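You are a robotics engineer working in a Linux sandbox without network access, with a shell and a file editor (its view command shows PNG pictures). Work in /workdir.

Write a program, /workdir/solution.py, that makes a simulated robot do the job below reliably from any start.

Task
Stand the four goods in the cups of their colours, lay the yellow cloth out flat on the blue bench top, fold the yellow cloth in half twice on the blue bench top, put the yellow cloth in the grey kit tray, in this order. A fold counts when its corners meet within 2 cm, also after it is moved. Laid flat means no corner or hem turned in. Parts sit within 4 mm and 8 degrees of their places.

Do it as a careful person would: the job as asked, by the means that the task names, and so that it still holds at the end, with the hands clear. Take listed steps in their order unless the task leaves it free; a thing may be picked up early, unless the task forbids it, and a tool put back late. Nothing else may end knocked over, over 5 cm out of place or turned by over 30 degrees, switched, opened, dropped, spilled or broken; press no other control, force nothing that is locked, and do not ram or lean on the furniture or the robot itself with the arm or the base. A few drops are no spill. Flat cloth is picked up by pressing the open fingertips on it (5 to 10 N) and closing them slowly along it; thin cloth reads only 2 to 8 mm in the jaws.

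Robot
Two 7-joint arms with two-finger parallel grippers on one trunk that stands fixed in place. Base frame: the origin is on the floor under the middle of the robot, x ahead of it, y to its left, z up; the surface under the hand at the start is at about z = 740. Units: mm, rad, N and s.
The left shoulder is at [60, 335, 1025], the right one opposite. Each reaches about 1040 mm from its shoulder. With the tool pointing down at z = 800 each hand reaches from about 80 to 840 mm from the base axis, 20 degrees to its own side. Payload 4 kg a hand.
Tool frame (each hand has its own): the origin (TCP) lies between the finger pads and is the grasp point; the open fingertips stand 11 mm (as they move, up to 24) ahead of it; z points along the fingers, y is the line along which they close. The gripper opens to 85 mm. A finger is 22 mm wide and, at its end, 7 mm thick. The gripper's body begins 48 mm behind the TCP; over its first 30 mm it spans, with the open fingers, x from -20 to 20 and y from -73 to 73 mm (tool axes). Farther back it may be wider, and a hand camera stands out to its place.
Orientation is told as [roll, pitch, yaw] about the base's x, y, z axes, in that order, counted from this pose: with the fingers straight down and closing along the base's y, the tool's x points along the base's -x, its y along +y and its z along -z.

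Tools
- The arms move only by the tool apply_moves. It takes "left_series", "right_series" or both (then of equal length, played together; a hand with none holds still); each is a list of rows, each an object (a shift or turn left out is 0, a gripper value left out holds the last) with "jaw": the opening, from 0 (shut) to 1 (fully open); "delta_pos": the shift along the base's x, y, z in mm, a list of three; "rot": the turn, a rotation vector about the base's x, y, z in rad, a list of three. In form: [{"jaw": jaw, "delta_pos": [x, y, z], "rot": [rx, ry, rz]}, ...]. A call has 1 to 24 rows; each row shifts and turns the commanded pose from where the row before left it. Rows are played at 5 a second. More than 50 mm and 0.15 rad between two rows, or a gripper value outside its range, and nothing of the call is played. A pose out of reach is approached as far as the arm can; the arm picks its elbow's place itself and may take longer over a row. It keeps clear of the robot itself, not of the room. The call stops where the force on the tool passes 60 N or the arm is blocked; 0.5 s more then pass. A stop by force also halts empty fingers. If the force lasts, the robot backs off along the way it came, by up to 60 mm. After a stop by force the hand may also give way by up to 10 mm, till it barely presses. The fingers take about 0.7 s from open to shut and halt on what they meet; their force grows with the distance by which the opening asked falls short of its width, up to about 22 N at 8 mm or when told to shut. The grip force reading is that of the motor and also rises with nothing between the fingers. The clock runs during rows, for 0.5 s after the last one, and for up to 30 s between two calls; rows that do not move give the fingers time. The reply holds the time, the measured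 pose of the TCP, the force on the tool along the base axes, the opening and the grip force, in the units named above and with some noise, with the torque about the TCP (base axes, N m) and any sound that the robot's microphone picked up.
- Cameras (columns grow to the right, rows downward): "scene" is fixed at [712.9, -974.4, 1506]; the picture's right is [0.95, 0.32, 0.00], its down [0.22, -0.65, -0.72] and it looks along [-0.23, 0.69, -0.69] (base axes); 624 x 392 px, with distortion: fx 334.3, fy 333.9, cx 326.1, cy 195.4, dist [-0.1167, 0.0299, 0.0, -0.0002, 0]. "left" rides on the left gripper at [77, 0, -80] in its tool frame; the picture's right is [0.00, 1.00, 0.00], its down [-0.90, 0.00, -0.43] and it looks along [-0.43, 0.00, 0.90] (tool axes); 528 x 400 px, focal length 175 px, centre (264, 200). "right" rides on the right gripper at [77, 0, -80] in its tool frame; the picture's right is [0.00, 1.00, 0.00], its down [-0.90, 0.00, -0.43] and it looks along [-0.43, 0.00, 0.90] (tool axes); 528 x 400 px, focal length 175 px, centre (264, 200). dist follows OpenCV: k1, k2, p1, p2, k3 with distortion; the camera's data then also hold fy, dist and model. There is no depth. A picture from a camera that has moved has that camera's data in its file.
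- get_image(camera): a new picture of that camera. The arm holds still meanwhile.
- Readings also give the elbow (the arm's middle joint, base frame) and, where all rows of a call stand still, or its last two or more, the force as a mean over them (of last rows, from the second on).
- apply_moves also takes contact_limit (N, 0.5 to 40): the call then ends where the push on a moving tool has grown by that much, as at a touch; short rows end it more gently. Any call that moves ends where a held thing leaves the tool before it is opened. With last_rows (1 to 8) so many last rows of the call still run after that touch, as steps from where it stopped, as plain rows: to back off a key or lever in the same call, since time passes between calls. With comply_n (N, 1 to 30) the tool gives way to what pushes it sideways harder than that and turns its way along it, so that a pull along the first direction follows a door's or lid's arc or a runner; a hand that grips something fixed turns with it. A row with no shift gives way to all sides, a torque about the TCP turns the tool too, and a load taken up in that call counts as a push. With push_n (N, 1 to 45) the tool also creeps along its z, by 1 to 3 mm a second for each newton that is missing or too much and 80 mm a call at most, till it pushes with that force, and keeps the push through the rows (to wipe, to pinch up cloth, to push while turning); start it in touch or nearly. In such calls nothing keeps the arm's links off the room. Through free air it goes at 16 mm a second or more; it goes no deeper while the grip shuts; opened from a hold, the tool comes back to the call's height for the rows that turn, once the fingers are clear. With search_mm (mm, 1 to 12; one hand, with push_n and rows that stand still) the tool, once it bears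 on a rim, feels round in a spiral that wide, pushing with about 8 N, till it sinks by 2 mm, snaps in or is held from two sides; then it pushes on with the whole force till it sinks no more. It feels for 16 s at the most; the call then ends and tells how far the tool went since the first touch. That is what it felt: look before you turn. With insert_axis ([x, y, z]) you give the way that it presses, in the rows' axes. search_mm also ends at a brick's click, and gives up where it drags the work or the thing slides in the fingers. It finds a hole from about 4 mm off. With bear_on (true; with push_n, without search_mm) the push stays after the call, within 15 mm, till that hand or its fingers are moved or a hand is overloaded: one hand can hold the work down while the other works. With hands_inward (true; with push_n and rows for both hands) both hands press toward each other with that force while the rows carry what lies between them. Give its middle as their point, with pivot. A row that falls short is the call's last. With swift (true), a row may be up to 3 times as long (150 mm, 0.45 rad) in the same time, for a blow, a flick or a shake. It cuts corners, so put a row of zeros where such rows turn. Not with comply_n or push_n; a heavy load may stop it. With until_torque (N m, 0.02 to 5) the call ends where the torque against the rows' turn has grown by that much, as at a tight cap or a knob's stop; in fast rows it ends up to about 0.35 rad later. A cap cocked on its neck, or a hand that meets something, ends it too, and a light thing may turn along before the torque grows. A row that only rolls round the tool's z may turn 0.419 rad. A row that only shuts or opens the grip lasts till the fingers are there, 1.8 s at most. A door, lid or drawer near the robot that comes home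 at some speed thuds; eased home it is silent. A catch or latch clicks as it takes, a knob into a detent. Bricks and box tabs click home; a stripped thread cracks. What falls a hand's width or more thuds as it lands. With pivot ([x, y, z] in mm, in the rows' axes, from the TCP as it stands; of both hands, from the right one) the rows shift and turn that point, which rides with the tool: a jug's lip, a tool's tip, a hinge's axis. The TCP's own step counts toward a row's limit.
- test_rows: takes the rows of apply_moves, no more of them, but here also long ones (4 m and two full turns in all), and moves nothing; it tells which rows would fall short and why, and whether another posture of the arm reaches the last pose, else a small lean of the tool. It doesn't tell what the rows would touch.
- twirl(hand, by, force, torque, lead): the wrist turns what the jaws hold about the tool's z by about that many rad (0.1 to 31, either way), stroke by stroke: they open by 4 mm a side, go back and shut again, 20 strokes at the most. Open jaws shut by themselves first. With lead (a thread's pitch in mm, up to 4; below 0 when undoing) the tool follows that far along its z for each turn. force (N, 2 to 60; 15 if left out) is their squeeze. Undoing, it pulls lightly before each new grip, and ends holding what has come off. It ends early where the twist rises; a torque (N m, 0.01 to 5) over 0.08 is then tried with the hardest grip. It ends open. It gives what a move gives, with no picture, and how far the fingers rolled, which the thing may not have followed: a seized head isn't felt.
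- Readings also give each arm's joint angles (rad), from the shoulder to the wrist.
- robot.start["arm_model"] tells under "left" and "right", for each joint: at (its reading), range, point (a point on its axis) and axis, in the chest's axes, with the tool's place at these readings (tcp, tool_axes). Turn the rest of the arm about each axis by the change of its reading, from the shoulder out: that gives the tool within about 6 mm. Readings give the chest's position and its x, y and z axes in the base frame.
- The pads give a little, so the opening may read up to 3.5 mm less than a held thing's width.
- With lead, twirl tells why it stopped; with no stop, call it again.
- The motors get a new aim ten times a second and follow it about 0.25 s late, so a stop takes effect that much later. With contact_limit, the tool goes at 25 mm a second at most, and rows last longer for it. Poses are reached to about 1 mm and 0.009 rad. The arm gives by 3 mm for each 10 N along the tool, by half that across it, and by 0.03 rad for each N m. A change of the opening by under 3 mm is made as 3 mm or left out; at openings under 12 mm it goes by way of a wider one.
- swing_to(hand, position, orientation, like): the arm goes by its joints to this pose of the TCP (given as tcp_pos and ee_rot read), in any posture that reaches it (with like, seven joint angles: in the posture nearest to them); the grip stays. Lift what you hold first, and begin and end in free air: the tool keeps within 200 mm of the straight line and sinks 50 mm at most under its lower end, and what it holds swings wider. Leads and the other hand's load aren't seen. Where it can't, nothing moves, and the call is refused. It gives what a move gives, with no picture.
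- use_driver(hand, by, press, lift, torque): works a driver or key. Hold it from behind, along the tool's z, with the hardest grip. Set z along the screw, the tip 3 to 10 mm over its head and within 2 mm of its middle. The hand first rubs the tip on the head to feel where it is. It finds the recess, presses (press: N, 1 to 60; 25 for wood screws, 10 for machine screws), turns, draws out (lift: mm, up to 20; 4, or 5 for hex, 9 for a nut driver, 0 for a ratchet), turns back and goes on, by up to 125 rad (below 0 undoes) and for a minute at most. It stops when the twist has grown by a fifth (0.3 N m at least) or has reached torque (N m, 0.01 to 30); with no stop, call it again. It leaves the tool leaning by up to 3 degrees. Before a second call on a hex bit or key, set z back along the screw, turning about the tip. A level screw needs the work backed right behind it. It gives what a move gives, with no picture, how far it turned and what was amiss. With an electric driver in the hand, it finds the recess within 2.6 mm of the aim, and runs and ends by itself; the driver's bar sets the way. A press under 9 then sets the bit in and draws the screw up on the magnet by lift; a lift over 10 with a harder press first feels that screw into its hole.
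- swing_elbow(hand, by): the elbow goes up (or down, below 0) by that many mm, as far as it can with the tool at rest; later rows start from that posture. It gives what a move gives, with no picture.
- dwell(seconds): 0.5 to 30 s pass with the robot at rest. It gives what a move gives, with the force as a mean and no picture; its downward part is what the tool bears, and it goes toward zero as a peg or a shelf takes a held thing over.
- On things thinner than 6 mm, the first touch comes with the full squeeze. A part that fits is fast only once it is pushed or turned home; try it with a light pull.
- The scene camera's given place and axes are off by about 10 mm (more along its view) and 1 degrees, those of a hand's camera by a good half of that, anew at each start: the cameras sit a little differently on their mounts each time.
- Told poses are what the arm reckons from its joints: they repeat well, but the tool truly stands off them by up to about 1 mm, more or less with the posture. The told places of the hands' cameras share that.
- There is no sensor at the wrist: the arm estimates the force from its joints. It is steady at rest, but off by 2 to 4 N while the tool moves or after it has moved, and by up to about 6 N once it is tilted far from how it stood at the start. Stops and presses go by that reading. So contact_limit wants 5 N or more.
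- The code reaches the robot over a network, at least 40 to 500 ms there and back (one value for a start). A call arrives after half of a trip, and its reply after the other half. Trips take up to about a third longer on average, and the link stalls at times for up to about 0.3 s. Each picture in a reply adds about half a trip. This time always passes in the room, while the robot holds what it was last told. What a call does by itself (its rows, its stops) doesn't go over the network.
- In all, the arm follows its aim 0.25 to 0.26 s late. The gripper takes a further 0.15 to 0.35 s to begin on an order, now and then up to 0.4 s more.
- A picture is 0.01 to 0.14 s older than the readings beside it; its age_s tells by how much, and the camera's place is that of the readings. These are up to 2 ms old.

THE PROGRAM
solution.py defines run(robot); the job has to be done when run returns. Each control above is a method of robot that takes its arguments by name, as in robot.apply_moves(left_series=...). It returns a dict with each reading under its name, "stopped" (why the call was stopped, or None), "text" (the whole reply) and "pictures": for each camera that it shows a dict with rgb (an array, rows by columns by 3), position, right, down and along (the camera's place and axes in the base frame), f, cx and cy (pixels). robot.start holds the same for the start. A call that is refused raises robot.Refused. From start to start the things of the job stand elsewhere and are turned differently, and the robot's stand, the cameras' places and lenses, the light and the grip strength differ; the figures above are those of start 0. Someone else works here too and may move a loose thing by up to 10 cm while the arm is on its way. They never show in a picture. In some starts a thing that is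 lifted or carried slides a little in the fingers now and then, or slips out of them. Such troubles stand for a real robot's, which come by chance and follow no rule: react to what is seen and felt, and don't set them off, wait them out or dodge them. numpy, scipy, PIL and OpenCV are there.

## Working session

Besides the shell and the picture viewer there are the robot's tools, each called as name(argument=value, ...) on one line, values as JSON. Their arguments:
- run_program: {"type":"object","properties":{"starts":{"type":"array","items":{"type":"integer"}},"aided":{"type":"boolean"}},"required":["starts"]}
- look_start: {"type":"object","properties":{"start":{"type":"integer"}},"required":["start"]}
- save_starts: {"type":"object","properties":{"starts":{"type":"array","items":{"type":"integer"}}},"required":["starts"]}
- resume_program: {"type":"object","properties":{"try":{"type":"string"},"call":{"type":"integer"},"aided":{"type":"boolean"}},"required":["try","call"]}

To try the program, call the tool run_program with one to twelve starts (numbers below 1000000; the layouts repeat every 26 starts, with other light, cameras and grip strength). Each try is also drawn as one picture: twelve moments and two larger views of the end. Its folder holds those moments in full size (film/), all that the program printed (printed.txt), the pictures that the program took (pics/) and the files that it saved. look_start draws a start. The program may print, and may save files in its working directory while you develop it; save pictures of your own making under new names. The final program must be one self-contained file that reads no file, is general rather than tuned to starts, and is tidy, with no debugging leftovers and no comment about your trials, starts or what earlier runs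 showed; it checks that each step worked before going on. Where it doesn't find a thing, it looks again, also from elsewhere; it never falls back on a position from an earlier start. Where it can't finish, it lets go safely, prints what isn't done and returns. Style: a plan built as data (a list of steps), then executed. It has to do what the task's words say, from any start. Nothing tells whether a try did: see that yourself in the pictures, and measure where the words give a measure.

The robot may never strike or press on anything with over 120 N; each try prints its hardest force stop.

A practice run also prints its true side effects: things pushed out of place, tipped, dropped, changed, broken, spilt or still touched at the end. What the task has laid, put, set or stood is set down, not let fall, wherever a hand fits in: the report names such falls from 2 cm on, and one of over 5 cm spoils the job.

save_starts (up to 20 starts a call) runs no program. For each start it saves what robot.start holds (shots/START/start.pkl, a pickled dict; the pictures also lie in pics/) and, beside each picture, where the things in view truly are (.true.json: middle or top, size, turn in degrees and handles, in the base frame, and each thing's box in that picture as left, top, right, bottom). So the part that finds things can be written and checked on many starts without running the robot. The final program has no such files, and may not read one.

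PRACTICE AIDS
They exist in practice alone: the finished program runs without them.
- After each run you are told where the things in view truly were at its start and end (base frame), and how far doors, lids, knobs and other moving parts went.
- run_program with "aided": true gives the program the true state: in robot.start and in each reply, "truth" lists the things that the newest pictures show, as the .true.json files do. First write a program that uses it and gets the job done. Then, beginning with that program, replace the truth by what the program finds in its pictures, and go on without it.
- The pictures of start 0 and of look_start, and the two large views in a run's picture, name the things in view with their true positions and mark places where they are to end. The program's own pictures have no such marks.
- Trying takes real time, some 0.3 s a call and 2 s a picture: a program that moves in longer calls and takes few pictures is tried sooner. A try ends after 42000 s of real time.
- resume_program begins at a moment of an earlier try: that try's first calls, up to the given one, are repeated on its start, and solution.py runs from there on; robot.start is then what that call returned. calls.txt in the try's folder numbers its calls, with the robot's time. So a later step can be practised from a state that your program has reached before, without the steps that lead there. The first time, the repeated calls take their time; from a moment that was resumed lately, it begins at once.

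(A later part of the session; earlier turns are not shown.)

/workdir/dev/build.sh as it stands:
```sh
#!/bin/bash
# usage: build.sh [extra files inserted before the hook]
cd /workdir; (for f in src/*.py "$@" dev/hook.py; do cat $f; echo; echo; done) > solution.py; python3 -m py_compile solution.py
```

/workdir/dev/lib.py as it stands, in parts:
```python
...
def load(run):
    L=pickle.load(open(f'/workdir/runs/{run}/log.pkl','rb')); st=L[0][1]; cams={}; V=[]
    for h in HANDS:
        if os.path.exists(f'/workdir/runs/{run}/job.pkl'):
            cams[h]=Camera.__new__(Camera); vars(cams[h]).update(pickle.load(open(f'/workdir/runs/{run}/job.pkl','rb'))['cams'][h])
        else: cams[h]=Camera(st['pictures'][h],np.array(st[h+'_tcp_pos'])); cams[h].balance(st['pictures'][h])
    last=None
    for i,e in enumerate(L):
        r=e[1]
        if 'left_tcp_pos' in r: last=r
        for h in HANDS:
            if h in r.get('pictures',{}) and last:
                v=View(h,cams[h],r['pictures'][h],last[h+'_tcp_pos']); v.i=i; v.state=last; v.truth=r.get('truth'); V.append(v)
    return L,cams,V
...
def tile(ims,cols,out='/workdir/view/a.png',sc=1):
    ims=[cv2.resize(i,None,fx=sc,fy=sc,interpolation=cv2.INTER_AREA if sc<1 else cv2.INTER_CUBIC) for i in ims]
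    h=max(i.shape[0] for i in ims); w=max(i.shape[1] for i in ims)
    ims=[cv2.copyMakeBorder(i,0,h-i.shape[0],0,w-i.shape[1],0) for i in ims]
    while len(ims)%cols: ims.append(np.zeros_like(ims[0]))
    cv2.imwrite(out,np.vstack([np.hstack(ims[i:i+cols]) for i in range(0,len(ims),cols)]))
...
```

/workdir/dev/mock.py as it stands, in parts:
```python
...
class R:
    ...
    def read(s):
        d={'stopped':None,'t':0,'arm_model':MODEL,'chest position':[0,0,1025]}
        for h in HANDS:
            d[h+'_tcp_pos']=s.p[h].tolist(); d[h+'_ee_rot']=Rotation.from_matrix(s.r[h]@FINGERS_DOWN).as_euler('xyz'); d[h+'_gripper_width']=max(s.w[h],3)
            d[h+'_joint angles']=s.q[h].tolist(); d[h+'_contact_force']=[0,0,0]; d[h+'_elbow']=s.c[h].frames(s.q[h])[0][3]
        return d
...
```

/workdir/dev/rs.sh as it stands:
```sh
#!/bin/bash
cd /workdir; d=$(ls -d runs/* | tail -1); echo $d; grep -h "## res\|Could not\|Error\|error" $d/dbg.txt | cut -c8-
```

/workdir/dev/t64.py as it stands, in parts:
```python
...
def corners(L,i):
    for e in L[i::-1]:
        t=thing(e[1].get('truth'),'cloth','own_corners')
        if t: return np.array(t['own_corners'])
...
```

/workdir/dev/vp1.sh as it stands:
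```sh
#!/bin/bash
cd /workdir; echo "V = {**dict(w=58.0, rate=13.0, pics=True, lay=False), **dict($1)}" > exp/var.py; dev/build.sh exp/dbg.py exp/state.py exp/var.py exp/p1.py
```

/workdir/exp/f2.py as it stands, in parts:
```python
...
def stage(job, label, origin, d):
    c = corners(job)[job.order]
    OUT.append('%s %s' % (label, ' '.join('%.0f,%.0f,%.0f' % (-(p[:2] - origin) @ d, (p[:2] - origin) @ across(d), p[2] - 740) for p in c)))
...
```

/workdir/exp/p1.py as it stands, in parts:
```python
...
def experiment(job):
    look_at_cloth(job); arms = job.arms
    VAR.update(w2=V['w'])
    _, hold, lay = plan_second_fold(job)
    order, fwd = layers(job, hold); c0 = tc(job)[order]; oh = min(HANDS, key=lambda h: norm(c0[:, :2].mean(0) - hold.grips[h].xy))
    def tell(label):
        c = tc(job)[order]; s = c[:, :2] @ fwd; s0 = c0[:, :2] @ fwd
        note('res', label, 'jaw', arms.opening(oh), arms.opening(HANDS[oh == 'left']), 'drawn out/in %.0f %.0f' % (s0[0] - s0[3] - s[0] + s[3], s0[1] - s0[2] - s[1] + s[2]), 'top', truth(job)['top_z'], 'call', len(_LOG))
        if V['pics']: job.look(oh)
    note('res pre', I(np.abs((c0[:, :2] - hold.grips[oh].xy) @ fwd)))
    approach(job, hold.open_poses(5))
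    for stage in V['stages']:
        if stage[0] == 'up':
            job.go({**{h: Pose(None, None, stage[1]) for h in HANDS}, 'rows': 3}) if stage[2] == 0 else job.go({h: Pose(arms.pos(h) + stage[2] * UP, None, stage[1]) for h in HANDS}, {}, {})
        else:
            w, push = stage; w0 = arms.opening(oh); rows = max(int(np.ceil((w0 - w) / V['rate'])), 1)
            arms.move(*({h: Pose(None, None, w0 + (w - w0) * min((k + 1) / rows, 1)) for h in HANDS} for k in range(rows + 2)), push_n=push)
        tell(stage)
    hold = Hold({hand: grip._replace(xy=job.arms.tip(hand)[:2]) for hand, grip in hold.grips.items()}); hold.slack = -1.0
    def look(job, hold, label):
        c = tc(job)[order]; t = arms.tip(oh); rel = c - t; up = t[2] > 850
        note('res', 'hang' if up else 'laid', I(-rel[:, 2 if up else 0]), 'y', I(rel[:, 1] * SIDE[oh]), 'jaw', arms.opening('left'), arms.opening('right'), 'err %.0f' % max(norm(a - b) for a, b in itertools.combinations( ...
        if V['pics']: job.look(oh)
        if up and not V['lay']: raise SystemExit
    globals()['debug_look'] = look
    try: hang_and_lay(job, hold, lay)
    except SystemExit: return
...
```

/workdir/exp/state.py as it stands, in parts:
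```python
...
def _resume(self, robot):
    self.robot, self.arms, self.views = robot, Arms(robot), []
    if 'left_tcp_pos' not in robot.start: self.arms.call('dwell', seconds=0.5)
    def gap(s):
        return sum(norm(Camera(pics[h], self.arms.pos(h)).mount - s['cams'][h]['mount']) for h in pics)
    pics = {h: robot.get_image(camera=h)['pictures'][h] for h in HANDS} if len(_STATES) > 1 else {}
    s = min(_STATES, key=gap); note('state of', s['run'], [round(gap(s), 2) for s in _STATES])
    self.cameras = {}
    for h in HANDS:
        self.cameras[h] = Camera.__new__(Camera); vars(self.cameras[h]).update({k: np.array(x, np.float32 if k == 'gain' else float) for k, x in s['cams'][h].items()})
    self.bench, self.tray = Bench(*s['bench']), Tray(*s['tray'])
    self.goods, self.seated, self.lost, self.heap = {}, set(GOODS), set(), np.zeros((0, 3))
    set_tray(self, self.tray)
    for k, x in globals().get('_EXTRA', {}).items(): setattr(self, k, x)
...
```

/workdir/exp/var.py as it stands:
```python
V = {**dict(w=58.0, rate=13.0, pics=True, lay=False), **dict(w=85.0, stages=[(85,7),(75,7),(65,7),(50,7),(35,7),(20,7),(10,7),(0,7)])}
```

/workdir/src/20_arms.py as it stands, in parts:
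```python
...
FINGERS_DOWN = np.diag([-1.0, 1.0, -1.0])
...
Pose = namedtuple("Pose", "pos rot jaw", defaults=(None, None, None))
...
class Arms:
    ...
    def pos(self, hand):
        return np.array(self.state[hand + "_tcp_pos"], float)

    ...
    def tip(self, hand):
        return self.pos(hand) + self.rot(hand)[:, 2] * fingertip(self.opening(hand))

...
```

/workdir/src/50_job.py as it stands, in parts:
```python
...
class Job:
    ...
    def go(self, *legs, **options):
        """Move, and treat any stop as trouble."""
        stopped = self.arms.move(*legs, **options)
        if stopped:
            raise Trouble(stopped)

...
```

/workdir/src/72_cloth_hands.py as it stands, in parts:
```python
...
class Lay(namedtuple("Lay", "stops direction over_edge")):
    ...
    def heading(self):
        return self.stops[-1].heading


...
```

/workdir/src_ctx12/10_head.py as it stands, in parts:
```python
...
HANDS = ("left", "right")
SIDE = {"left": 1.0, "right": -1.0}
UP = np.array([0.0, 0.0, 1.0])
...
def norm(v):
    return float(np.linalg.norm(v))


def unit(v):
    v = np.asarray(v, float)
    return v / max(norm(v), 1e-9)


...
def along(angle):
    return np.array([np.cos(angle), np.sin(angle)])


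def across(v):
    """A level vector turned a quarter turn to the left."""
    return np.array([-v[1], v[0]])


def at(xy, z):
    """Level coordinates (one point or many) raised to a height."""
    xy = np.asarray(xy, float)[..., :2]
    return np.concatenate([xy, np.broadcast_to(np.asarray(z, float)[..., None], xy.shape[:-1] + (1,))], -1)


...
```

resume_program(try="055_start103", call=192, aided=true)

```text
start 103: the program ran to its end; ended at 416 s after 22 calls; force stops 0; side effects: ck cloth is still touched; picture: runs/056_start103/film.png
truly, at the start (base frame, mm): teal spray bottle middle [426.0, -55.0, 794.0], turned -140.0 degrees; orange keyboard brush middle [329.0, -99.0, 779.0], turned 132.0 degrees; red air blower middle [557.0, -50.0, 796.0], turned -161.0 degrees; purple swab tube middle [594.0, -117.0, 786.0], turned -71.0 degrees; yellow cloth middle [474.0, 126.0, 760.0], its own corners [[427.0, 109.0, 741.0], [503.0, 40.0, 741.0], [518.0, 88.0, 787.0], [533.0, 276.0, 743.0]], 26% lying open; blue bench top top [505.0, -5.0, 740.0], turned -90.0 degrees; grey kit tray top [379.0, -295.0, 744.0], turned -90.0 degrees; grey kit tray middle [415.0, -295.0, 755.0], turned -90.0 degrees
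truly, at the end (base frame, mm): teal spray bottle middle [522.0, -216.0, 798.0], turned -163.0 degrees; orange keyboard brush middle [521.0, -267.0, 783.0], turned 98.0 degrees; red air blower middle [521.0, -321.0, 800.0], turned 171.0 degrees; purple swab tube middle [522.0, -377.0, 790.0], turned -133.0 degrees; yellow cloth middle [190.0, 3.0, 832.0], its own corners [[189.0, 76.0, 764.0], [197.0, 76.0, 760.0], [194.0, 68.0, 744.0], [192.0, 77.0, 760.0]], 6% lying open; blue bench top top [505.0, -5.0, 740.0], turned -90.0 degrees; grey kit tray top [379.0, -295.0, 744.0], turned -90.0 degrees; grey kit tray middle [415.0, -295.0, 755.0], turned -90.0 degrees
```

```bash
cd /workdir; dev/rs.sh; cat dev/show.py | head -30
```

```text
runs/056_start103
pre 157 160 153 152
(85, 7) jaw 85.80 85.00 drawn out/in 0 0 top 749.00 call 6
(75, 7) jaw 75.90 76.30 drawn out/in 8 5 top 755.00 call 8
(65, 7) jaw 65.50 65.10 drawn out/in 19 17 top 768.00 call 10
(50, 7) jaw 49.30 49.70 drawn out/in 34 33 top 774.00 call 12
(35, 7) jaw 34.30 34.30 drawn out/in 50 48 top 777.00 call 14
(20, 7) jaw 19.20 19.20 drawn out/in 65 64 top 778.00 call 16
(10, 7) jaw 11.90 11.20 drawn out/in 71 68 top 779.00 call 18
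(0, 7) jaw 10.50 7.70 drawn out/in 70 68 top 779.00 call 20
hang 119 136 119 115 y  21  13  22  21 jaw 10.50 3.10 err 23 call 22
# usage: show.py run cols scale i1 i2 ...  (call numbers of get_image)
import sys; sys.path.insert(0,'/workdir/dev'); from lib import *
ims=[]
cols,sc=int(sys.argv[1]),float(sys.argv[2])
for a in sys.argv[3:]:
    if '_' in a: L,cams,V=load(a); run=a; continue
    for v in V:
        if v.i==int(a):
            im=bgr(v); cv2.putText(im,f'{run} #{v.i} {v.hand}',(4,14),0,0.5,(255,255,255),1); ims.append(im)
tile(ims,cols,sc=sc)
```

```bash
cd /workdir; cat > dev/zz.py <<'E'
# zoom on the fingertips region of all hand pictures of the last (or given) run: zz.py cols scale [run] [x0 y0 x1 y1]
import sys,glob,pickle,os; sys.path.insert(0,'/workdir/dev'); from lib import *
cols,sc=int(sys.argv[1]),float(sys.argv[2]); run=sys.argv[3] if len(sys.argv)>3 and sys.argv[3]!='-' else os.path.basename(sorted(glob.glob('/workdir/runs/*'))[-1])
box=list(map(int,sys.argv[4:8])) if len(sys.argv)>7 else [164,170,364,340]; skip=int(sys.argv[8]) if len(sys.argv)>8 else 1
L=pickle.load(open(f'/workdir/runs/{run}/log.pkl','rb')); ims=[]
for i,e in enumerate(L):
    if e[0]=='get_image':
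        p=e[1]['pictures'][e[2]['camera']]; im=np.ascontiguousarray(p['rgb'][box[1]:box[3],box[0]:box[2],::-1]); im=cv2.resize(im,None,fx=sc,fy=sc,interpolation=cv2.INTER_CUBIC)
        cv2.putText(im,f'#{i}',(4,14),0,0.5,(255,255,255),1); ims.append(im)
tile(ims[skip:],cols,sc=1)
E
python3 dev/zz.py 3 2.2
```

```text
(no output)
```

View /workdir/view/a.png

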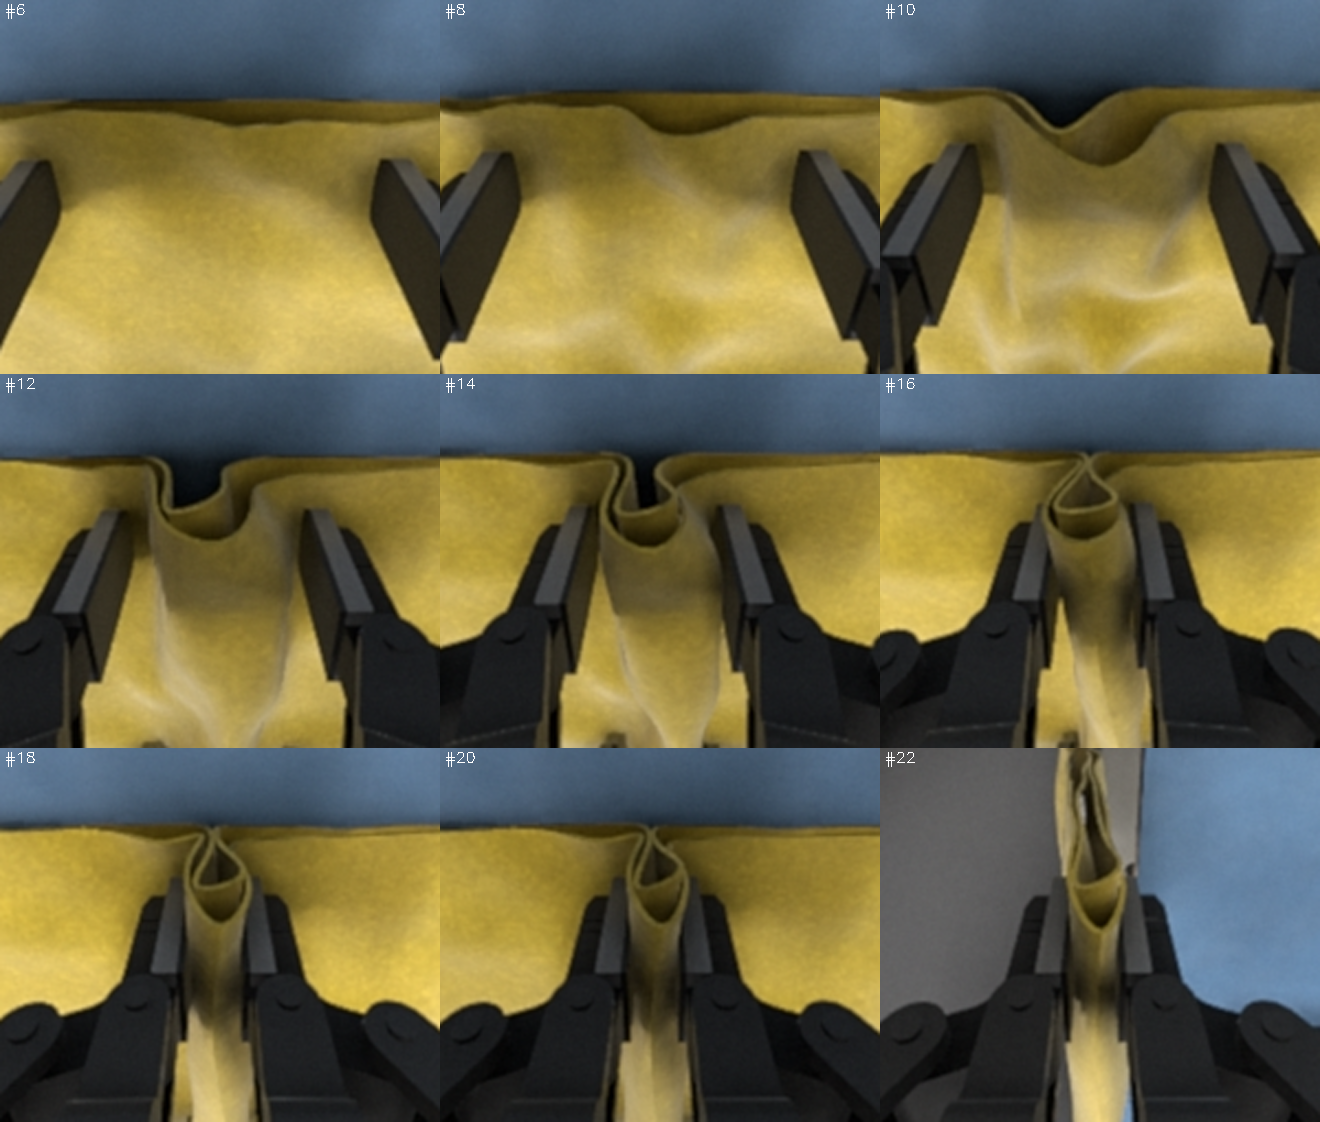

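```bash
cd /workdir; python3 - <<'E'
s=open('exp/p1.py').read()
a=s.index("            job.go({**{h: Pose(None, None, stage[1])"); b=s.index("        else:\n            w, push")
s=s[:a]+"            job.go({h: Pose(arms.pos(h) + stage[2] * UP) for h in HANDS}, {}, {**{h: Pose(jaw=stage[1]) for h in HANDS}, 'rows': 3})\n"+s[b:]
open('exp/p1.py','w').write(s)
E
dev/vp1.sh "w=85.0, lay=True, stages=[(85,7),(25,7),('up',66,9),(66,7),(30,7),(0,7)]"
```

```text
(no output)
```

resume_program(try="055_start103", call=192, aided=true)

```text
start 103: the program ran to its end; ended at 424 s after 20 calls; force stops 0; side effects: ck cloth is still touched; picture: runs/057_start103/film.png
truly, at the start (base frame, mm): teal spray bottle middle [426.0, -55.0, 794.0], turned -140.0 degrees; orange keyboard brush middle [329.0, -99.0, 779.0], turned 132.0 degrees; red air blower middle [557.0, -50.0, 796.0], turned -161.0 degrees; purple swab tube middle [594.0, -117.0, 786.0], turned -71.0 degrees; yellow cloth middle [474.0, 126.0, 760.0], its own corners [[427.0, 109.0, 741.0], [503.0, 40.0, 741.0], [518.0, 88.0, 787.0], [533.0, 276.0, 743.0]], 26% lying open; blue bench top top [505.0, -5.0, 740.0], turned -90.0 degrees; grey kit tray top [379.0, -295.0, 744.0], turned -90.0 degrees; grey kit tray middle [415.0, -295.0, 755.0], turned -90.0 degrees
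truly, at the end (base frame, mm): teal spray bottle middle [522.0, -216.0, 798.0], turned -163.0 degrees; orange keyboard brush middle [521.0, -267.0, 783.0], turned 98.0 degrees; red air blower middle [521.0, -321.0, 800.0], turned 171.0 degrees; purple swab tube middle [522.0, -377.0, 790.0], turned -133.0 degrees; yellow cloth middle [322.0, 5.0, 751.0], its own corners [[275.0, 89.0, 745.0], [265.0, 88.0, 742.0], [250.0, 82.0, 742.0], [263.0, 83.0, 744.0]], 20% lying open; blue bench top top [505.0, -5.0, 740.0], turned -90.0 degrees; grey kit tray top [379.0, -295.0, 744.0], turned -90.0 degrees; grey kit tray middle [415.0, -295.0, 755.0], turned -90.0 degrees
```

```bash
cd /workdir; dev/rs.sh; python3 dev/zz.py 4 1.6 - 164 170 364 380 2
```

```text
runs/057_start103
pre 157 160 153 152
(85, 7) jaw 85.80 85.00 drawn out/in 0 0 top 751.00 call 6
(25, 7) jaw 24.50 24.10 drawn out/in 59 58 top 777.00 call 8
('up', 66, 9) jaw 66.50 66.50 drawn out/in 59 58 top 776.00 call 10
(66, 7) jaw 66.50 66.50 drawn out/in 59 58 top 776.00 call 12
(30, 7) jaw 29.00 30.40 drawn out/in 104 100 top 781.00 call 14
(0, 7) jaw 7.70 8.40 drawn out/in 123 113 top 787.00 call 16
hang 101 117 102  70 y  33  26  26  35 jaw 7.70 9.10 err 49 call 18
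laid  96 111  98  86 y  34  28  28  35 jaw 7.70 9.10 err 26 call 20
```

View /workdir/view/a.png

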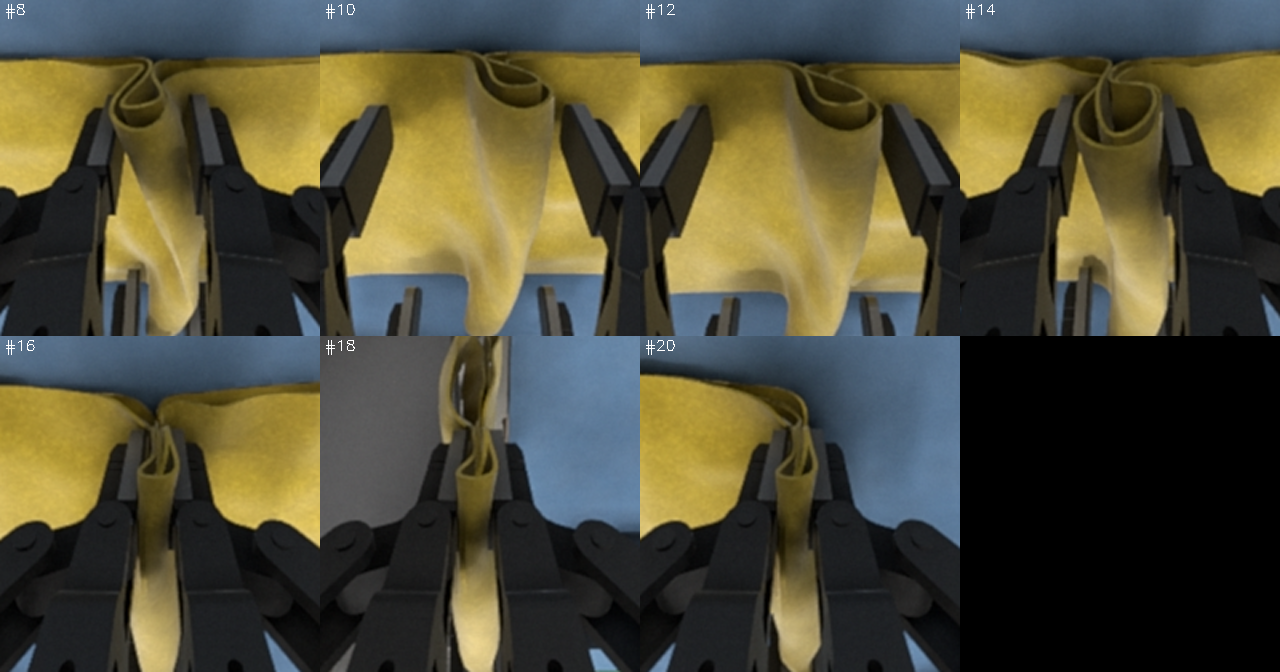

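```bash
cd /workdir; python3 dev/t65.py 027 030 031 032 033 034 036 038 039 04[0-8] 052 053 2>/dev/null | python3 -c "
import sys,re,numpy as np
for l in sys.stdin:
    m=re.match(r'(\S+)\s+#\s*(\d+) (p\d+ w\d+ \w) jaw\s+(\S+?)>\s*(\S+) inset(.*) drawn (.*) slip (.*)',l)
    f=lambda s:np.array(re.findall(r'-?\d+',s),float); dr,sl=f(m[7]),f(m[8])
    print(m[1],m[3],m[4],m[5],'lag %.0f slip %.0f'%((dr[0]+dr[3]-dr[1]-dr[2])/2,(sl[1]+sl[2]-sl[0]-sl[3])/2),end=' | ')
" | fold -w 200
```

```text
042.72 p20 w52 r 4.4 4.0 lag 2 slip 1 | 044.72 p20 w52 r 10.0 9.6 lag 6 slip 4 | 048.76 p20 w38 l 4.8 4.8 lag 2 slip 4 | 048.77 p20 w38 l 3.1 2.8 lag 1 slip 9 | 048.78 p20 w58 l 11.6 10.4 lag 0 slip 6
 | 048.78 p20 w38 l 3.6 2.9 lag 2 slip 0 | 048.79 p20 w38 r 4.0 3.6 lag 0 slip 0 | 048.81 p20 w38 r 4.7 2.9 lag 1 slip 4 | 048.82 p20 w58 r 10.7 3.5 lag 1 slip -0 | 048.84 p20 w58 l 3.9 3.9 lag 0 slip
 2 | 048.85 p20 w58 r 4.9 3.8 lag -0 slip 5 | 048.86 p20 w38 r 6.9 4.3 lag 0 slip 2 | 048.86 p20 w58 r 4.3 3.6 lag 2 slip 6 | 048.87 p20 w58 l 6.1 4.8 lag 0 slip 0 | 048.87 p20 w38 l 8.3 3.2 lag -0 sl
ip 5 | 052.90 p20 w58 r 4.4 4.0 lag 2 slip -4 | 052.90 p20 w58 r 3.6 3.6 lag 1 slip 4 | 052.90 p20 w58 r 7.2 4.4 lag 1 slip -4 | 052.91 p20 w58 r 4.8 4.4 lag 4 slip 2 | 052.91 p20 w58 r 6.8 3.6 lag -2
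 slip 1 | 052.92 p20 w58 r 4.0 4.0 lag 0 slip 4 | 052.92 p20 w58 r 5.9 4.0 lag 2 slip 2 | 052.92 p20 w58 r 6.3 3.6 lag 5 slip 1 | 052.93 p20 w58 r 9.1 7.6 lag 3 slip 8 | 052.93 p20 w58 r 4.6 4.2 lag 4
 slip 0 | 052.93 p20 w58 r 4.2 4.2 lag 2 slip 2 | 052.94 p20 w58 l 4.0 4.0 lag 0 slip 8 | 052.95 p20 w58 r 4.1 3.5 lag -5 slip 2 | 052.96 p20 w58 l 10.8 4.0 lag 1 slip 2 | 052.96 p20 w58 l 3.6 3.6 lag
 8 slip 6 | 052.97 p20 w58 r 4.8 4.4 lag 0 slip 2 | 052.97 p20 w58 r 4.0 3.6 lag 2 slip -2 | 052.98 p20 w58 r 4.5 3.6 lag 2 slip -2 | 052.99 p20 w58 r 3.9 3.9 lag 2 slip 2 | 053.94 p20 w58 l 3.6 3.6 l
ag 2 slip 3 | 
```

```bash
cd /workdir; cat > dev/t66.py <<'E'
# fold 2: centre of pressure, tilt and slide of the open-side hand against lag and slip
import sys,re; sys.path.insert(0,'/workdir/dev'); from t64 import *
for pat in sys.argv[1:]:
  for d in sorted(glob.glob(f'/workdir/runs/{pat}_start*')):
    run=os.path.basename(d); txt=open(d+'/dbg.txt').read().split('\n'); L=None
    for k,l in enumerate(txt):
        m=re.match(r"## hold (\d+) (\{.*?\}) span (\S+) .* fold slack",l)
        if not(m and float(m[3])<200): continue
        L=L or pickle.load(open(d+'/log.pkl','rb')); i=int(m[1]); grips=eval(m[2],{'np':np})
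        P=[j for j in range(i,min(i+14,len(L))) if 'push_n' in L[j][2]]
        if len(P)<2: continue
        j=P[-1]; n=next((n for n in range(j+1,min(j+12,len(L))) if L[n][0]=='apply_moves' and L[n][1]['left_tcp_pos'][2]>890),None)
        if not n: continue
        c0,c1,c2=corners(L,i),corners(L,j),corners(L,n); g={h:np.array(v[:2]) for h,v in grips.items()}; oh=min(HANDS,key=lambda h:norm(c0[:,:2].mean(0)-g[h]))
        hd=heading(g['left']-g['right']); fwd=-across(along(hd)); side=(c0[:,:2]-g[oh])@fwd
        order=sorted(range(4),key=lambda k:(side[k]<0,c0[k,2]*(1 if side[k]<0 else -1)))
        dr=(((c0-c1)[:,:2]@fwd)*np.sign(side))[order]; t1=tip(L[j][1],oh); t2=tip(L[n][1],oh)
        sl=(t2[2]-c2[:,2])[order]-np.abs((c1[:,:2]-t1[:2])@fwd)[order]; pre=np.abs(side)[order]
        r=L[P[0]][1]; R=Rotation.from_euler('xyz',r[oh+'_ee_rot']).as_matrix()@FINGERS_DOWN; T=np.array(r[oh+'_torque']); F=np.array(r[oh+'_contact_force'])
        cop=1000*np.array([-T[1],T[0]])/F[2]; f=lambda x:(x[0]+x[3]-x[1]-x[2])/2
        R2=Rotation.from_euler('xyz',L[n][1][oh+'_ee_rot']).as_matrix()@FINGERS_DOWN; ot=HANDS[oh=='left']
        print(f"{run[1:3]}.{run[9:]:3s} p{L[j][2]['push_n']:.0f} w{grips[oh][3]:.0f} {oh[0]} x{g[oh][0]:.0f} hd{hd:4.1f} cop {cop@fwd:3.0f} tilt {1000*R[2,1]*np.sign(R[:2,1]@fwd):3.0f} lean {R[:2,2]@along(hd)*-SIDE[oh]:5.2f}>{R2[:2,2]@along(hd)*-SIDE[oh]:5.2f},{R2[:2,2]@fwd:5.2f} sp {norm((tip(L[n][1],ot)-t2))-norm(tip(L[j][1],ot)-t1):4.1f} jaw {L[n][1][oh+'_gripper_width']:4.1f} pre {-f(pre):2.0f} lag {f(dr):2.0f} slip {-f(sl):2.0f}")
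E
python3 dev/t66.py 052 053 055
```

```text
52.90  p20 w58 r x536 hd 1.9 cop -24 tilt   3 lean  0.00> 0.02, 0.05 sp  5.4 jaw  4.0 pre -0 lag  2 slip -5
52.90  p20 w58 r x539 hd 1.9 cop -18 tilt   3 lean  0.00> 0.03, 0.26 sp  3.8 jaw  3.6 pre -0 lag  1 slip  5
52.90  p20 w58 r x537 hd 1.9 cop -43 tilt  -0 lean -0.00> 0.02, 0.11 sp  1.6 jaw  4.4 pre 10 lag  0 slip -4
52.91  p20 w58 r x581 hd 1.9 cop -22 tilt  -0 lean  0.00>-0.01, 0.22 sp  3.3 jaw  4.4 pre  2 lag  3 slip  2
52.91  p20 w58 r x580 hd 1.9 cop -44 tilt  -0 lean  0.00> 0.00, 0.22 sp  3.1 jaw  3.6 pre -8 lag -2 slip  1
52.92  p20 w58 r x582 hd 1.9 cop -20 tilt   2 lean  0.00> 0.02, 0.30 sp  4.6 jaw  4.0 pre  0 lag -0 slip  5
52.92  p20 w58 r x582 hd 1.9 cop -35 tilt  -0 lean  0.00> 0.01, 0.30 sp  3.8 jaw  4.0 pre  2 lag  2 slip  2
52.92  p20 w58 r x586 hd 1.9 cop -15 tilt   2 lean  0.00> 0.01, 0.30 sp  3.9 jaw  3.6 pre  2 lag  5 slip  1
52.93  p20 w58 r x536 hd 1.9 cop  -4 tilt  -0 lean  0.00> 0.00, 0.05 sp  5.3 jaw  7.6 pre  3 lag  3 slip  8
52.93  p20 w58 r x531 hd 1.9 cop  14 tilt  -0 lean  0.00>-0.00, 0.05 sp  1.0 jaw  4.2 pre  3 lag  4 slip -0
52.93  p20 w58 r x536 hd 1.9 cop   1 tilt  -2 lean -0.01> 0.00,-0.01 sp  3.9 jaw  4.2 pre -2 lag  2 slip  2
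52.94  p20 w58 l x456 hd 1.9 cop  -6 tilt   0 lean -0.00>-0.00,-0.00 sp  2.3 jaw  4.0 pre  3 lag  0 slip  8
52.95  p20 w58 r x537 hd 1.9 cop -26 tilt  -2 lean -0.00> 0.00, 0.11 sp  5.3 jaw  3.5 pre  0 lag -5 slip  2
52.96  p20 w58 l x455 hd 1.9 cop -16 tilt  -3 lean -0.00>-0.00,-0.01 sp  4.4 jaw  4.0 pre  0 lag  1 slip  3
52.96  p20 w58 l x457 hd 1.9 cop -38 tilt  -2 lean -0.00>-0.01,-0.00 sp  4.0 jaw  3.6 pre -1 lag  8 slip  6
52.97  p20 w58 r x626 hd 1.9 cop  12 tilt  -0 lean  0.00>-0.01, 0.30 sp  5.0 jaw  4.4 pre  3 lag  0 slip  2
52.97  p20 w58 r x624 hd 1.9 cop   6 tilt  -0 lean  0.00> 0.00, 0.30 sp  4.9 jaw  3.6 pre  1 lag  2 slip -2
52.98  p20 w58 r x528 hd 1.9 cop  -1 tilt   3 lean  0.00>-0.00, 0.10 sp  2.5 jaw  3.6 pre -2 lag  1 slip -2
52.99  p20 w58 r x626 hd 1.9 cop -28 tilt  -2 lean -0.00> 0.02, 0.37 sp  3.0 jaw  3.9 pre  3 lag  1 slip  2
53.94  p20 w58 l x406 hd 2.1 cop  -9 tilt  -0 lean  0.00>-0.01,-0.00 sp  4.6 jaw  3.6 pre  3 lag  2 slip  3
55.100 p14 w58 l x586 hd 1.7 cop -29 tilt   2 lean -0.00>-0.00,-0.01 sp  4.5 jaw  3.8 pre  3 lag  4 slip 11
55.100 p20 w58 l x592 hd 1.7 cop -31 tilt   2 lean -0.00>-0.01,-0.01 sp  4.3 jaw  3.5 pre 31 lag  3 slip -22
55.101 p14 w58 l x447 hd 1.6 cop  -5 tilt   2 lean -0.00>-0.01,-0.01 sp  3.6 jaw  4.0 pre  2 lag  6 slip 10
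55.102 p14 w58 l x448 hd 1.7 cop -34 tilt   0 lean -0.00>-0.01,-0.01 sp  3.4 jaw  4.4 pre  2 lag  3 slip  3
55.102 p20 w58 l x445 hd 1.7 cop -23 tilt   2 lean  0.00>-0.00,-0.00 sp  4.3 jaw  3.6 pre  1 lag  2 slip  3
55.103 p20 w58 l x442 hd 1.7 cop  30 tilt  -4 lean -0.00>-0.01,-0.00 sp  3.9 jaw 10.5 pre  2 lag  2 slip  7
55.104 p14 w58 l x494 hd 1.7 cop -41 tilt   2 lean  0.00>-0.01,-0.01 sp  3.2 jaw  4.8 pre  3 lag  6 slip  6
55.104 p20 w58 l x490 hd 1.7 cop -33 tilt   5 lean  0.00>-0.01,-0.01 sp  3.7 jaw  8.8 pre  4 lag  2 slip 27
55.105 p14 w58 l x587 hd 1.7 cop   2 tilt   0 lean  0.00>-0.01,-0.00 sp  4.5 jaw  3.1 pre -0 lag  8 slip 17
55.106 p20 w58 l x548 hd 1.6 cop -16 tilt   4 lean -0.00>-0.00,-0.02 sp  5.0 jaw  4.1 pre  1 lag  9 slip 10
55.106 p14 w58 l x548 hd 1.7 cop -18 tilt   4 lean -0.00>-0.00,-0.01 sp  4.6 jaw  3.6 pre  0 lag  9 slip  9
55.108 p14 w58 l x592 hd 1.6 cop -21 tilt   3 lean -0.01>-0.00,-0.00 sp  4.6 jaw  3.5 pre  6 lag  1 slip -3
55.108 p20 w58 l x584 hd 1.7 cop -13 tilt   5 lean  0.00>-0.01,-0.01 sp  6.5 jaw  3.9 pre  1 lag  2 slip  7
55.114 p14 w58 l x428 hd 1.9 cop -10 tilt   3 lean -0.00>-0.04,-0.12 sp  4.0 jaw  8.4 pre  2 lag  4 slip  5
55.114 p20 w58 l x430 hd 1.8 cop -20 tilt  -2 lean  0.01>-0.04,-0.11 sp  4.7 jaw  3.6 pre  6 lag  1 slip -0
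55.116 p14 w58 l x544 hd 1.7 cop -28 tilt   0 lean  0.00>-0.01,-0.02 sp  2.6 jaw  7.7 pre  6 lag  4 slip 24
55.116 p14 w58 l x547 hd 1.6 cop -26 tilt  -2 lean  0.00> 0.00,-0.00 sp  4.5 jaw  9.2 pre -5 lag  0 slip -10
55.116 p14 w58 l x544 hd 1.7 cop -31 tilt   2 lean -0.00>-0.01,-0.01 sp  3.7 jaw  4.4 pre  5 lag  6 slip  9
```

```bash
cd /workdir; cat > dev/t67.py <<'E'
# fold 1: top corner minus bottom corner (along the strip outward, toward the open side), hanging, laid, released
import sys,re; sys.path.insert(0,'/workdir/dev'); from t64 import *
for pat in sys.argv[1:]:
  for d in sorted(glob.glob(f'/workdir/runs/{pat}_start*')):
    run=os.path.basename(d); txt=open(d+'/dbg.txt').read().split('\n'); L=None
    for k,l in enumerate(txt):
        m=re.match(r"## hold (\d+) (\{.*?\}) span (\S+) .* fold slack",l)
        if not(m and float(m[3])>200): continue
        L=L or pickle.load(open(d+'/log.pkl','rb')); i=int(m[1]); grips=eval(m[2],{'np':np}); H=[]; T=None
        for l2 in txt[k+1:k+60]:
            m2=re.match(r'## (hanging|folded|turned) call (\d+) ',l2)
            if m2 and (len(H)<3 or m2[1]=='turned' and len(H)==3): H.append(corners(L,int(m2[2])))
            if l2.startswith('## hold'): break
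        if len(H)<3: continue
        c0=corners(L,i); g={h:np.array(v[:2]) for h,v in grips.items()}; line=unit(g['left']-g['right']); fwd=-across(line); mid=(g['left']+g['right'])/2
        a,b=(c0[:,:2]-mid)@fwd,(c0[:,:2]-mid)@line; s=''
        pairs=[(next(k for k in range(4) if a[k]<0 and b[k]*sg>0),next(k for k in range(4) if a[k]>0 and b[k]*sg>0),sg) for sg in (1,-1)]
        s+=' flat'+''.join(' (%3.0f %3.0f)'%(sg*(b[t]-b[u]),-a[t]-a[u]) for t,u,sg in pairs)
        for n,(name,c) in enumerate(zip(('hang','laid','free','turn'),H)):
            if name=='laid': continue
            ln=unit((c[pairs[0][1]]-c[pairs[1][1]])*[1,1,0]); op=-UP if n==0 else at(across(ln[:2]),0.0)
            s+=f' | {name}'+''.join(' (%3.0f %3.0f)'%(sg*(c[t]-c[u])@ln,(c[t]-c[u])@op) for t,u,sg in pairs)
        print(f'{run[1:3]}.{run[9:]:3s}',s)
E
python3 dev/t67.py 055
```

```text
55.100  flat (  2   1) ( -3  -2) | hang (  3   1) ( -7   2) | free ( -0   4) ( -4   2) | turn ( -1   0) ( -5   2)
55.100  flat (  3  -7) (  3  -2) | hang (-25 -43) ( -8  -3) | free (-52 -26) (-11   4) | turn (-51 -29) (-10   4)
55.101  flat (  5   6) ( -6  -8) | hang (  8   9) ( -7  -3) | free (  6   0) ( -8   2) | turn (  6  -0) ( -9   2)
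55.101  flat (-10  -6) (  9  -0) | hang (-10  -3) ( 14   5) | free (-10  -1) (  6   1)
55.102  flat ( -2  -7) (  6  -3) | hang ( -6   0) (  4  -1) | free ( -7   2) (  3  -1) | turn ( -7   1) (  2  -1)
55.102  flat ( 11  -7) (-10  -3) | hang ( 13   4) (-11  -4) | free (  5   2) ( -8  -2) | turn (  5   2) ( -8  -1)
55.103  flat ( -0  -3) ( -2  -5) | hang ( -2  -1) ( -3  -2) | free ( -3   3) ( -1   1) | turn ( -3   1) ( -1  -0)
55.104  flat ( -6 -17) (  2  -3) | hang (-11  -7) (  5   7) | free (-14   2) (  6  -2) | turn (-13   0) (  6  -3)
55.104  flat ( -1 -11) ( -0 -11) | hang ( -5  -3) (  5  -1) | free ( -7   1) (  2  -1) | turn ( -7  -0) ( -1  -1)
55.105  flat ( -6  -5) (  4  -6) | hang (  0   3) ( -3   0) | free (  4  -2) ( -3  -1) | turn (  5  -5) ( -4  -1)
55.106  flat ( -3 -13) (  5  -3) | hang ( -9  -5) (  6   2) | free ( -5  -0) (  1   1) | turn ( -3  -1) (  1   1)
55.106  flat (  3  -7) (  3  -4) | hang (  3   1) (  6   1) | free ( -2   8) (  2   2) | turn ( -2   6) (  1   3)
55.108  flat (  2  -4) (  2  -6) | hang (  7  -2) ( -3  -1) | free (  5  -4) (-10   1) | turn (  4  -4) ( -9   1)
55.108  flat (  0  -9) (  2  -0) | hang ( -5  -2) (  9   2) | free ( -7   1) (  3  -2) | turn ( -6  -0) (  3  -2)
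55.114  flat ( 10  -4) ( -6  -3) | hang (  9  -1) ( -5   2) | free (  4  -0) ( -9   6) | turn (  4  -0) ( -9   4)
55.114  flat (  6 -11) ( -0  -5) | hang ( 21 -31) (-18  -6) | free ( 16 -31) (-18  -2) | turn ( 11 -33) (-23  -1)
55.116  flat (  2  -5) (-18  -6) | hang ( -1   4) ( -7   2) | free ( -3   1) ( -9  -1) | turn ( -3   0) (-10  -2)
55.116  flat (  4   1) ( 17  -2) | hang (  4   4) ( 10   3) | free (  2   5) ( -6   2) | turn (  3   5) ( -7   4)
55.116  flat (-11  -6) (  5  -2) | hang (-14  -2) (  9   7) | free (-15   3) (  9   0) | turn (-17   1) (  7   1)
```

```bash
cd /workdir; sed -i "s/VAR.update(w2=V\['w'\])/VAR.update(w2=V['w'], allow2=V.get('allow', 0.0))/" exp/p1.py; dev/vp1.sh "w=85.0, lay=True, stages=[(85,7),(60,7),('up',85,7),(85,7),(30,7),(0,7)]"
```

```text
(no output)
```

resume_program(try="055_start103", call=192, aided=true)

```text
start 103: the program ran to its end; ended at 418 s after 20 calls; force stops 0; side effects: ck cloth is still touched; picture: runs/058_start103/film.png
truly, at the start (base frame, mm): teal spray bottle middle [426.0, -55.0, 794.0], turned -140.0 degrees; orange keyboard brush middle [329.0, -99.0, 779.0], turned 132.0 degrees; red air blower middle [557.0, -50.0, 796.0], turned -161.0 degrees; purple swab tube middle [594.0, -117.0, 786.0], turned -71.0 degrees; yellow cloth middle [474.0, 126.0, 760.0], its own corners [[427.0, 109.0, 741.0], [503.0, 40.0, 741.0], [518.0, 88.0, 787.0], [533.0, 276.0, 743.0]], 26% lying open; blue bench top top [505.0, -5.0, 740.0], turned -90.0 degrees; grey kit tray top [379.0, -295.0, 744.0], turned -90.0 degrees; grey kit tray middle [415.0, -295.0, 755.0], turned -90.0 degrees
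truly, at the end (base frame, mm): teal spray bottle middle [522.0, -216.0, 798.0], turned -163.0 degrees; orange keyboard brush middle [521.0, -267.0, 783.0], turned 98.0 degrees; red air blower middle [521.0, -321.0, 800.0], turned 171.0 degrees; purple swab tube middle [522.0, -377.0, 790.0], turned -133.0 degrees; yellow cloth middle [325.0, 2.0, 751.0], its own corners [[258.0, 77.0, 745.0], [267.0, 77.0, 741.0], [250.0, 69.0, 741.0], [258.0, 78.0, 742.0]], 19% lying open; blue bench top top [505.0, -5.0, 740.0], turned -90.0 degrees; grey kit tray top [379.0, -295.0, 744.0], turned -90.0 degrees; grey kit tray middle [415.0, -295.0, 755.0], turned -90.0 degrees
```

```bash
cd /workdir; dev/rs.sh; python3 dev/zz.py 4 1.6 - 164 170 364 380 2
```

```text
runs/058_start103
pre 154 157 156 155
(85, 7) jaw 85.80 85.00 drawn out/in 0 0 top 750.00 call 6
(60, 7) jaw 60.50 59.80 drawn out/in 24 23 top 768.00 call 8
('up', 85, 7) jaw 85.00 85.00 drawn out/in 24 24 top 769.00 call 10
(85, 7) jaw 85.00 85.00 drawn out/in 24 24 top 769.00 call 12
(30, 7) jaw 30.10 28.30 drawn out/in 80 78 top 783.00 call 14
(0, 7) jaw 10.50 3.80 drawn out/in 99 96 top 786.00 call 16
hang 103 120 105 100 y  24  19  24  25 jaw 4.50 3.50 err 23 call 18
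laid  94 111 103 103 y  24  16  25  24 jaw 3.80 3.50 err 19 call 20
```

View /workdir/view/a.png

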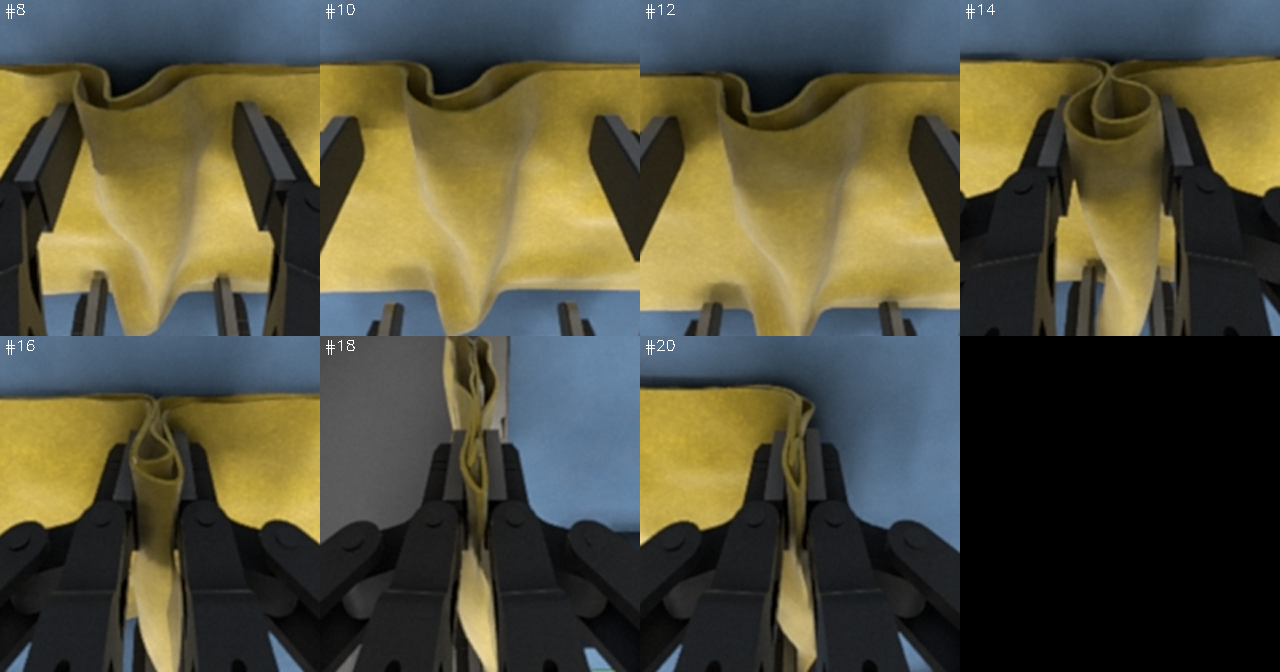

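```bash
cd /workdir; python3 - <<'E'
s=open('exp/p1.py').read()
s=s.replace("{h: Pose(None, None, w0 + (w - w0) * min((k + 1) / rows, 1)) for h in HANDS}","{h: Pose(None, None, max(w0 + (w - w0) * min((k + 1) / rows, 1), V['stop'] * (h == oh))) for h in HANDS}")
s=s.replace("    globals()['debug_look'] = look\n","""    globals()['debug_look'] = look; globals()['holding'] = lambda job: HANDS
    _poses = hold.poses
    hold.poses = lambda *a: {h: p._replace(jaw=None) for h, p in _poses(*a).items()}
""")
open('exp/p1.py','w').write(s)
E
sed -i 's/pics=True, lay=False/pics=True, lay=False, stop=0.0/' dev/vp1.sh; dev/vp1.sh "w=85.0, lay=True, stop=15.0, stages=[(85,7),(0,7)]"
```

```text
(no output)
```

resume_program(try="055_start103", call=192, aided=true)

```text
start 103: the program ran to its end; ended at 408 s after 12 calls; force stops 0; side effects: ck cloth is still touched; picture: runs/059_start103/film.png
truly, at the start (base frame, mm): teal spray bottle middle [426.0, -55.0, 794.0], turned -140.0 degrees; orange keyboard brush middle [329.0, -99.0, 779.0], turned 132.0 degrees; red air blower middle [557.0, -50.0, 796.0], turned -161.0 degrees; purple swab tube middle [594.0, -117.0, 786.0], turned -71.0 degrees; yellow cloth middle [474.0, 126.0, 760.0], its own corners [[427.0, 109.0, 741.0], [503.0, 40.0, 741.0], [518.0, 88.0, 787.0], [533.0, 276.0, 743.0]], 26% lying open; blue bench top top [505.0, -5.0, 740.0], turned -90.0 degrees; grey kit tray top [379.0, -295.0, 744.0], turned -90.0 degrees; grey kit tray middle [415.0, -295.0, 755.0], turned -90.0 degrees
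truly, at the end (base frame, mm): teal spray bottle middle [522.0, -216.0, 798.0], turned -163.0 degrees; orange keyboard brush middle [521.0, -267.0, 783.0], turned 98.0 degrees; red air blower middle [521.0, -321.0, 800.0], turned 171.0 degrees; purple swab tube middle [522.0, -377.0, 790.0], turned -133.0 degrees; yellow cloth middle [313.0, 1.0, 749.0], its own corners [[241.0, 73.0, 746.0], [246.0, 76.0, 742.0], [231.0, 64.0, 742.0], [238.0, 74.0, 743.0]], 22% lying open; blue bench top top [505.0, -5.0, 740.0], turned -90.0 degrees; grey kit tray top [379.0, -295.0, 744.0], turned -90.0 degrees; grey kit tray middle [415.0, -295.0, 755.0], turned -90.0 degrees
```

```bash
cd /workdir; dev/rs.sh; python3 dev/zz.py 3 2 - 184 130 344 330 2
```

```text
runs/059_start103
pre 154 157 156 155
(85, 7) jaw 85.80 85.00 drawn out/in 0 0 top 750.00 call 6
(0, 7) jaw 14.70 3.50 drawn out/in 69 68 top 779.00 call 8
hang 119 135 121 115 y  20   8  21  21 jaw 14.30 3.10 err 25 call 10
laid 115 130 123 120 y  21   9  19  18 jaw 14.30 3.50 err 19 call 12
```

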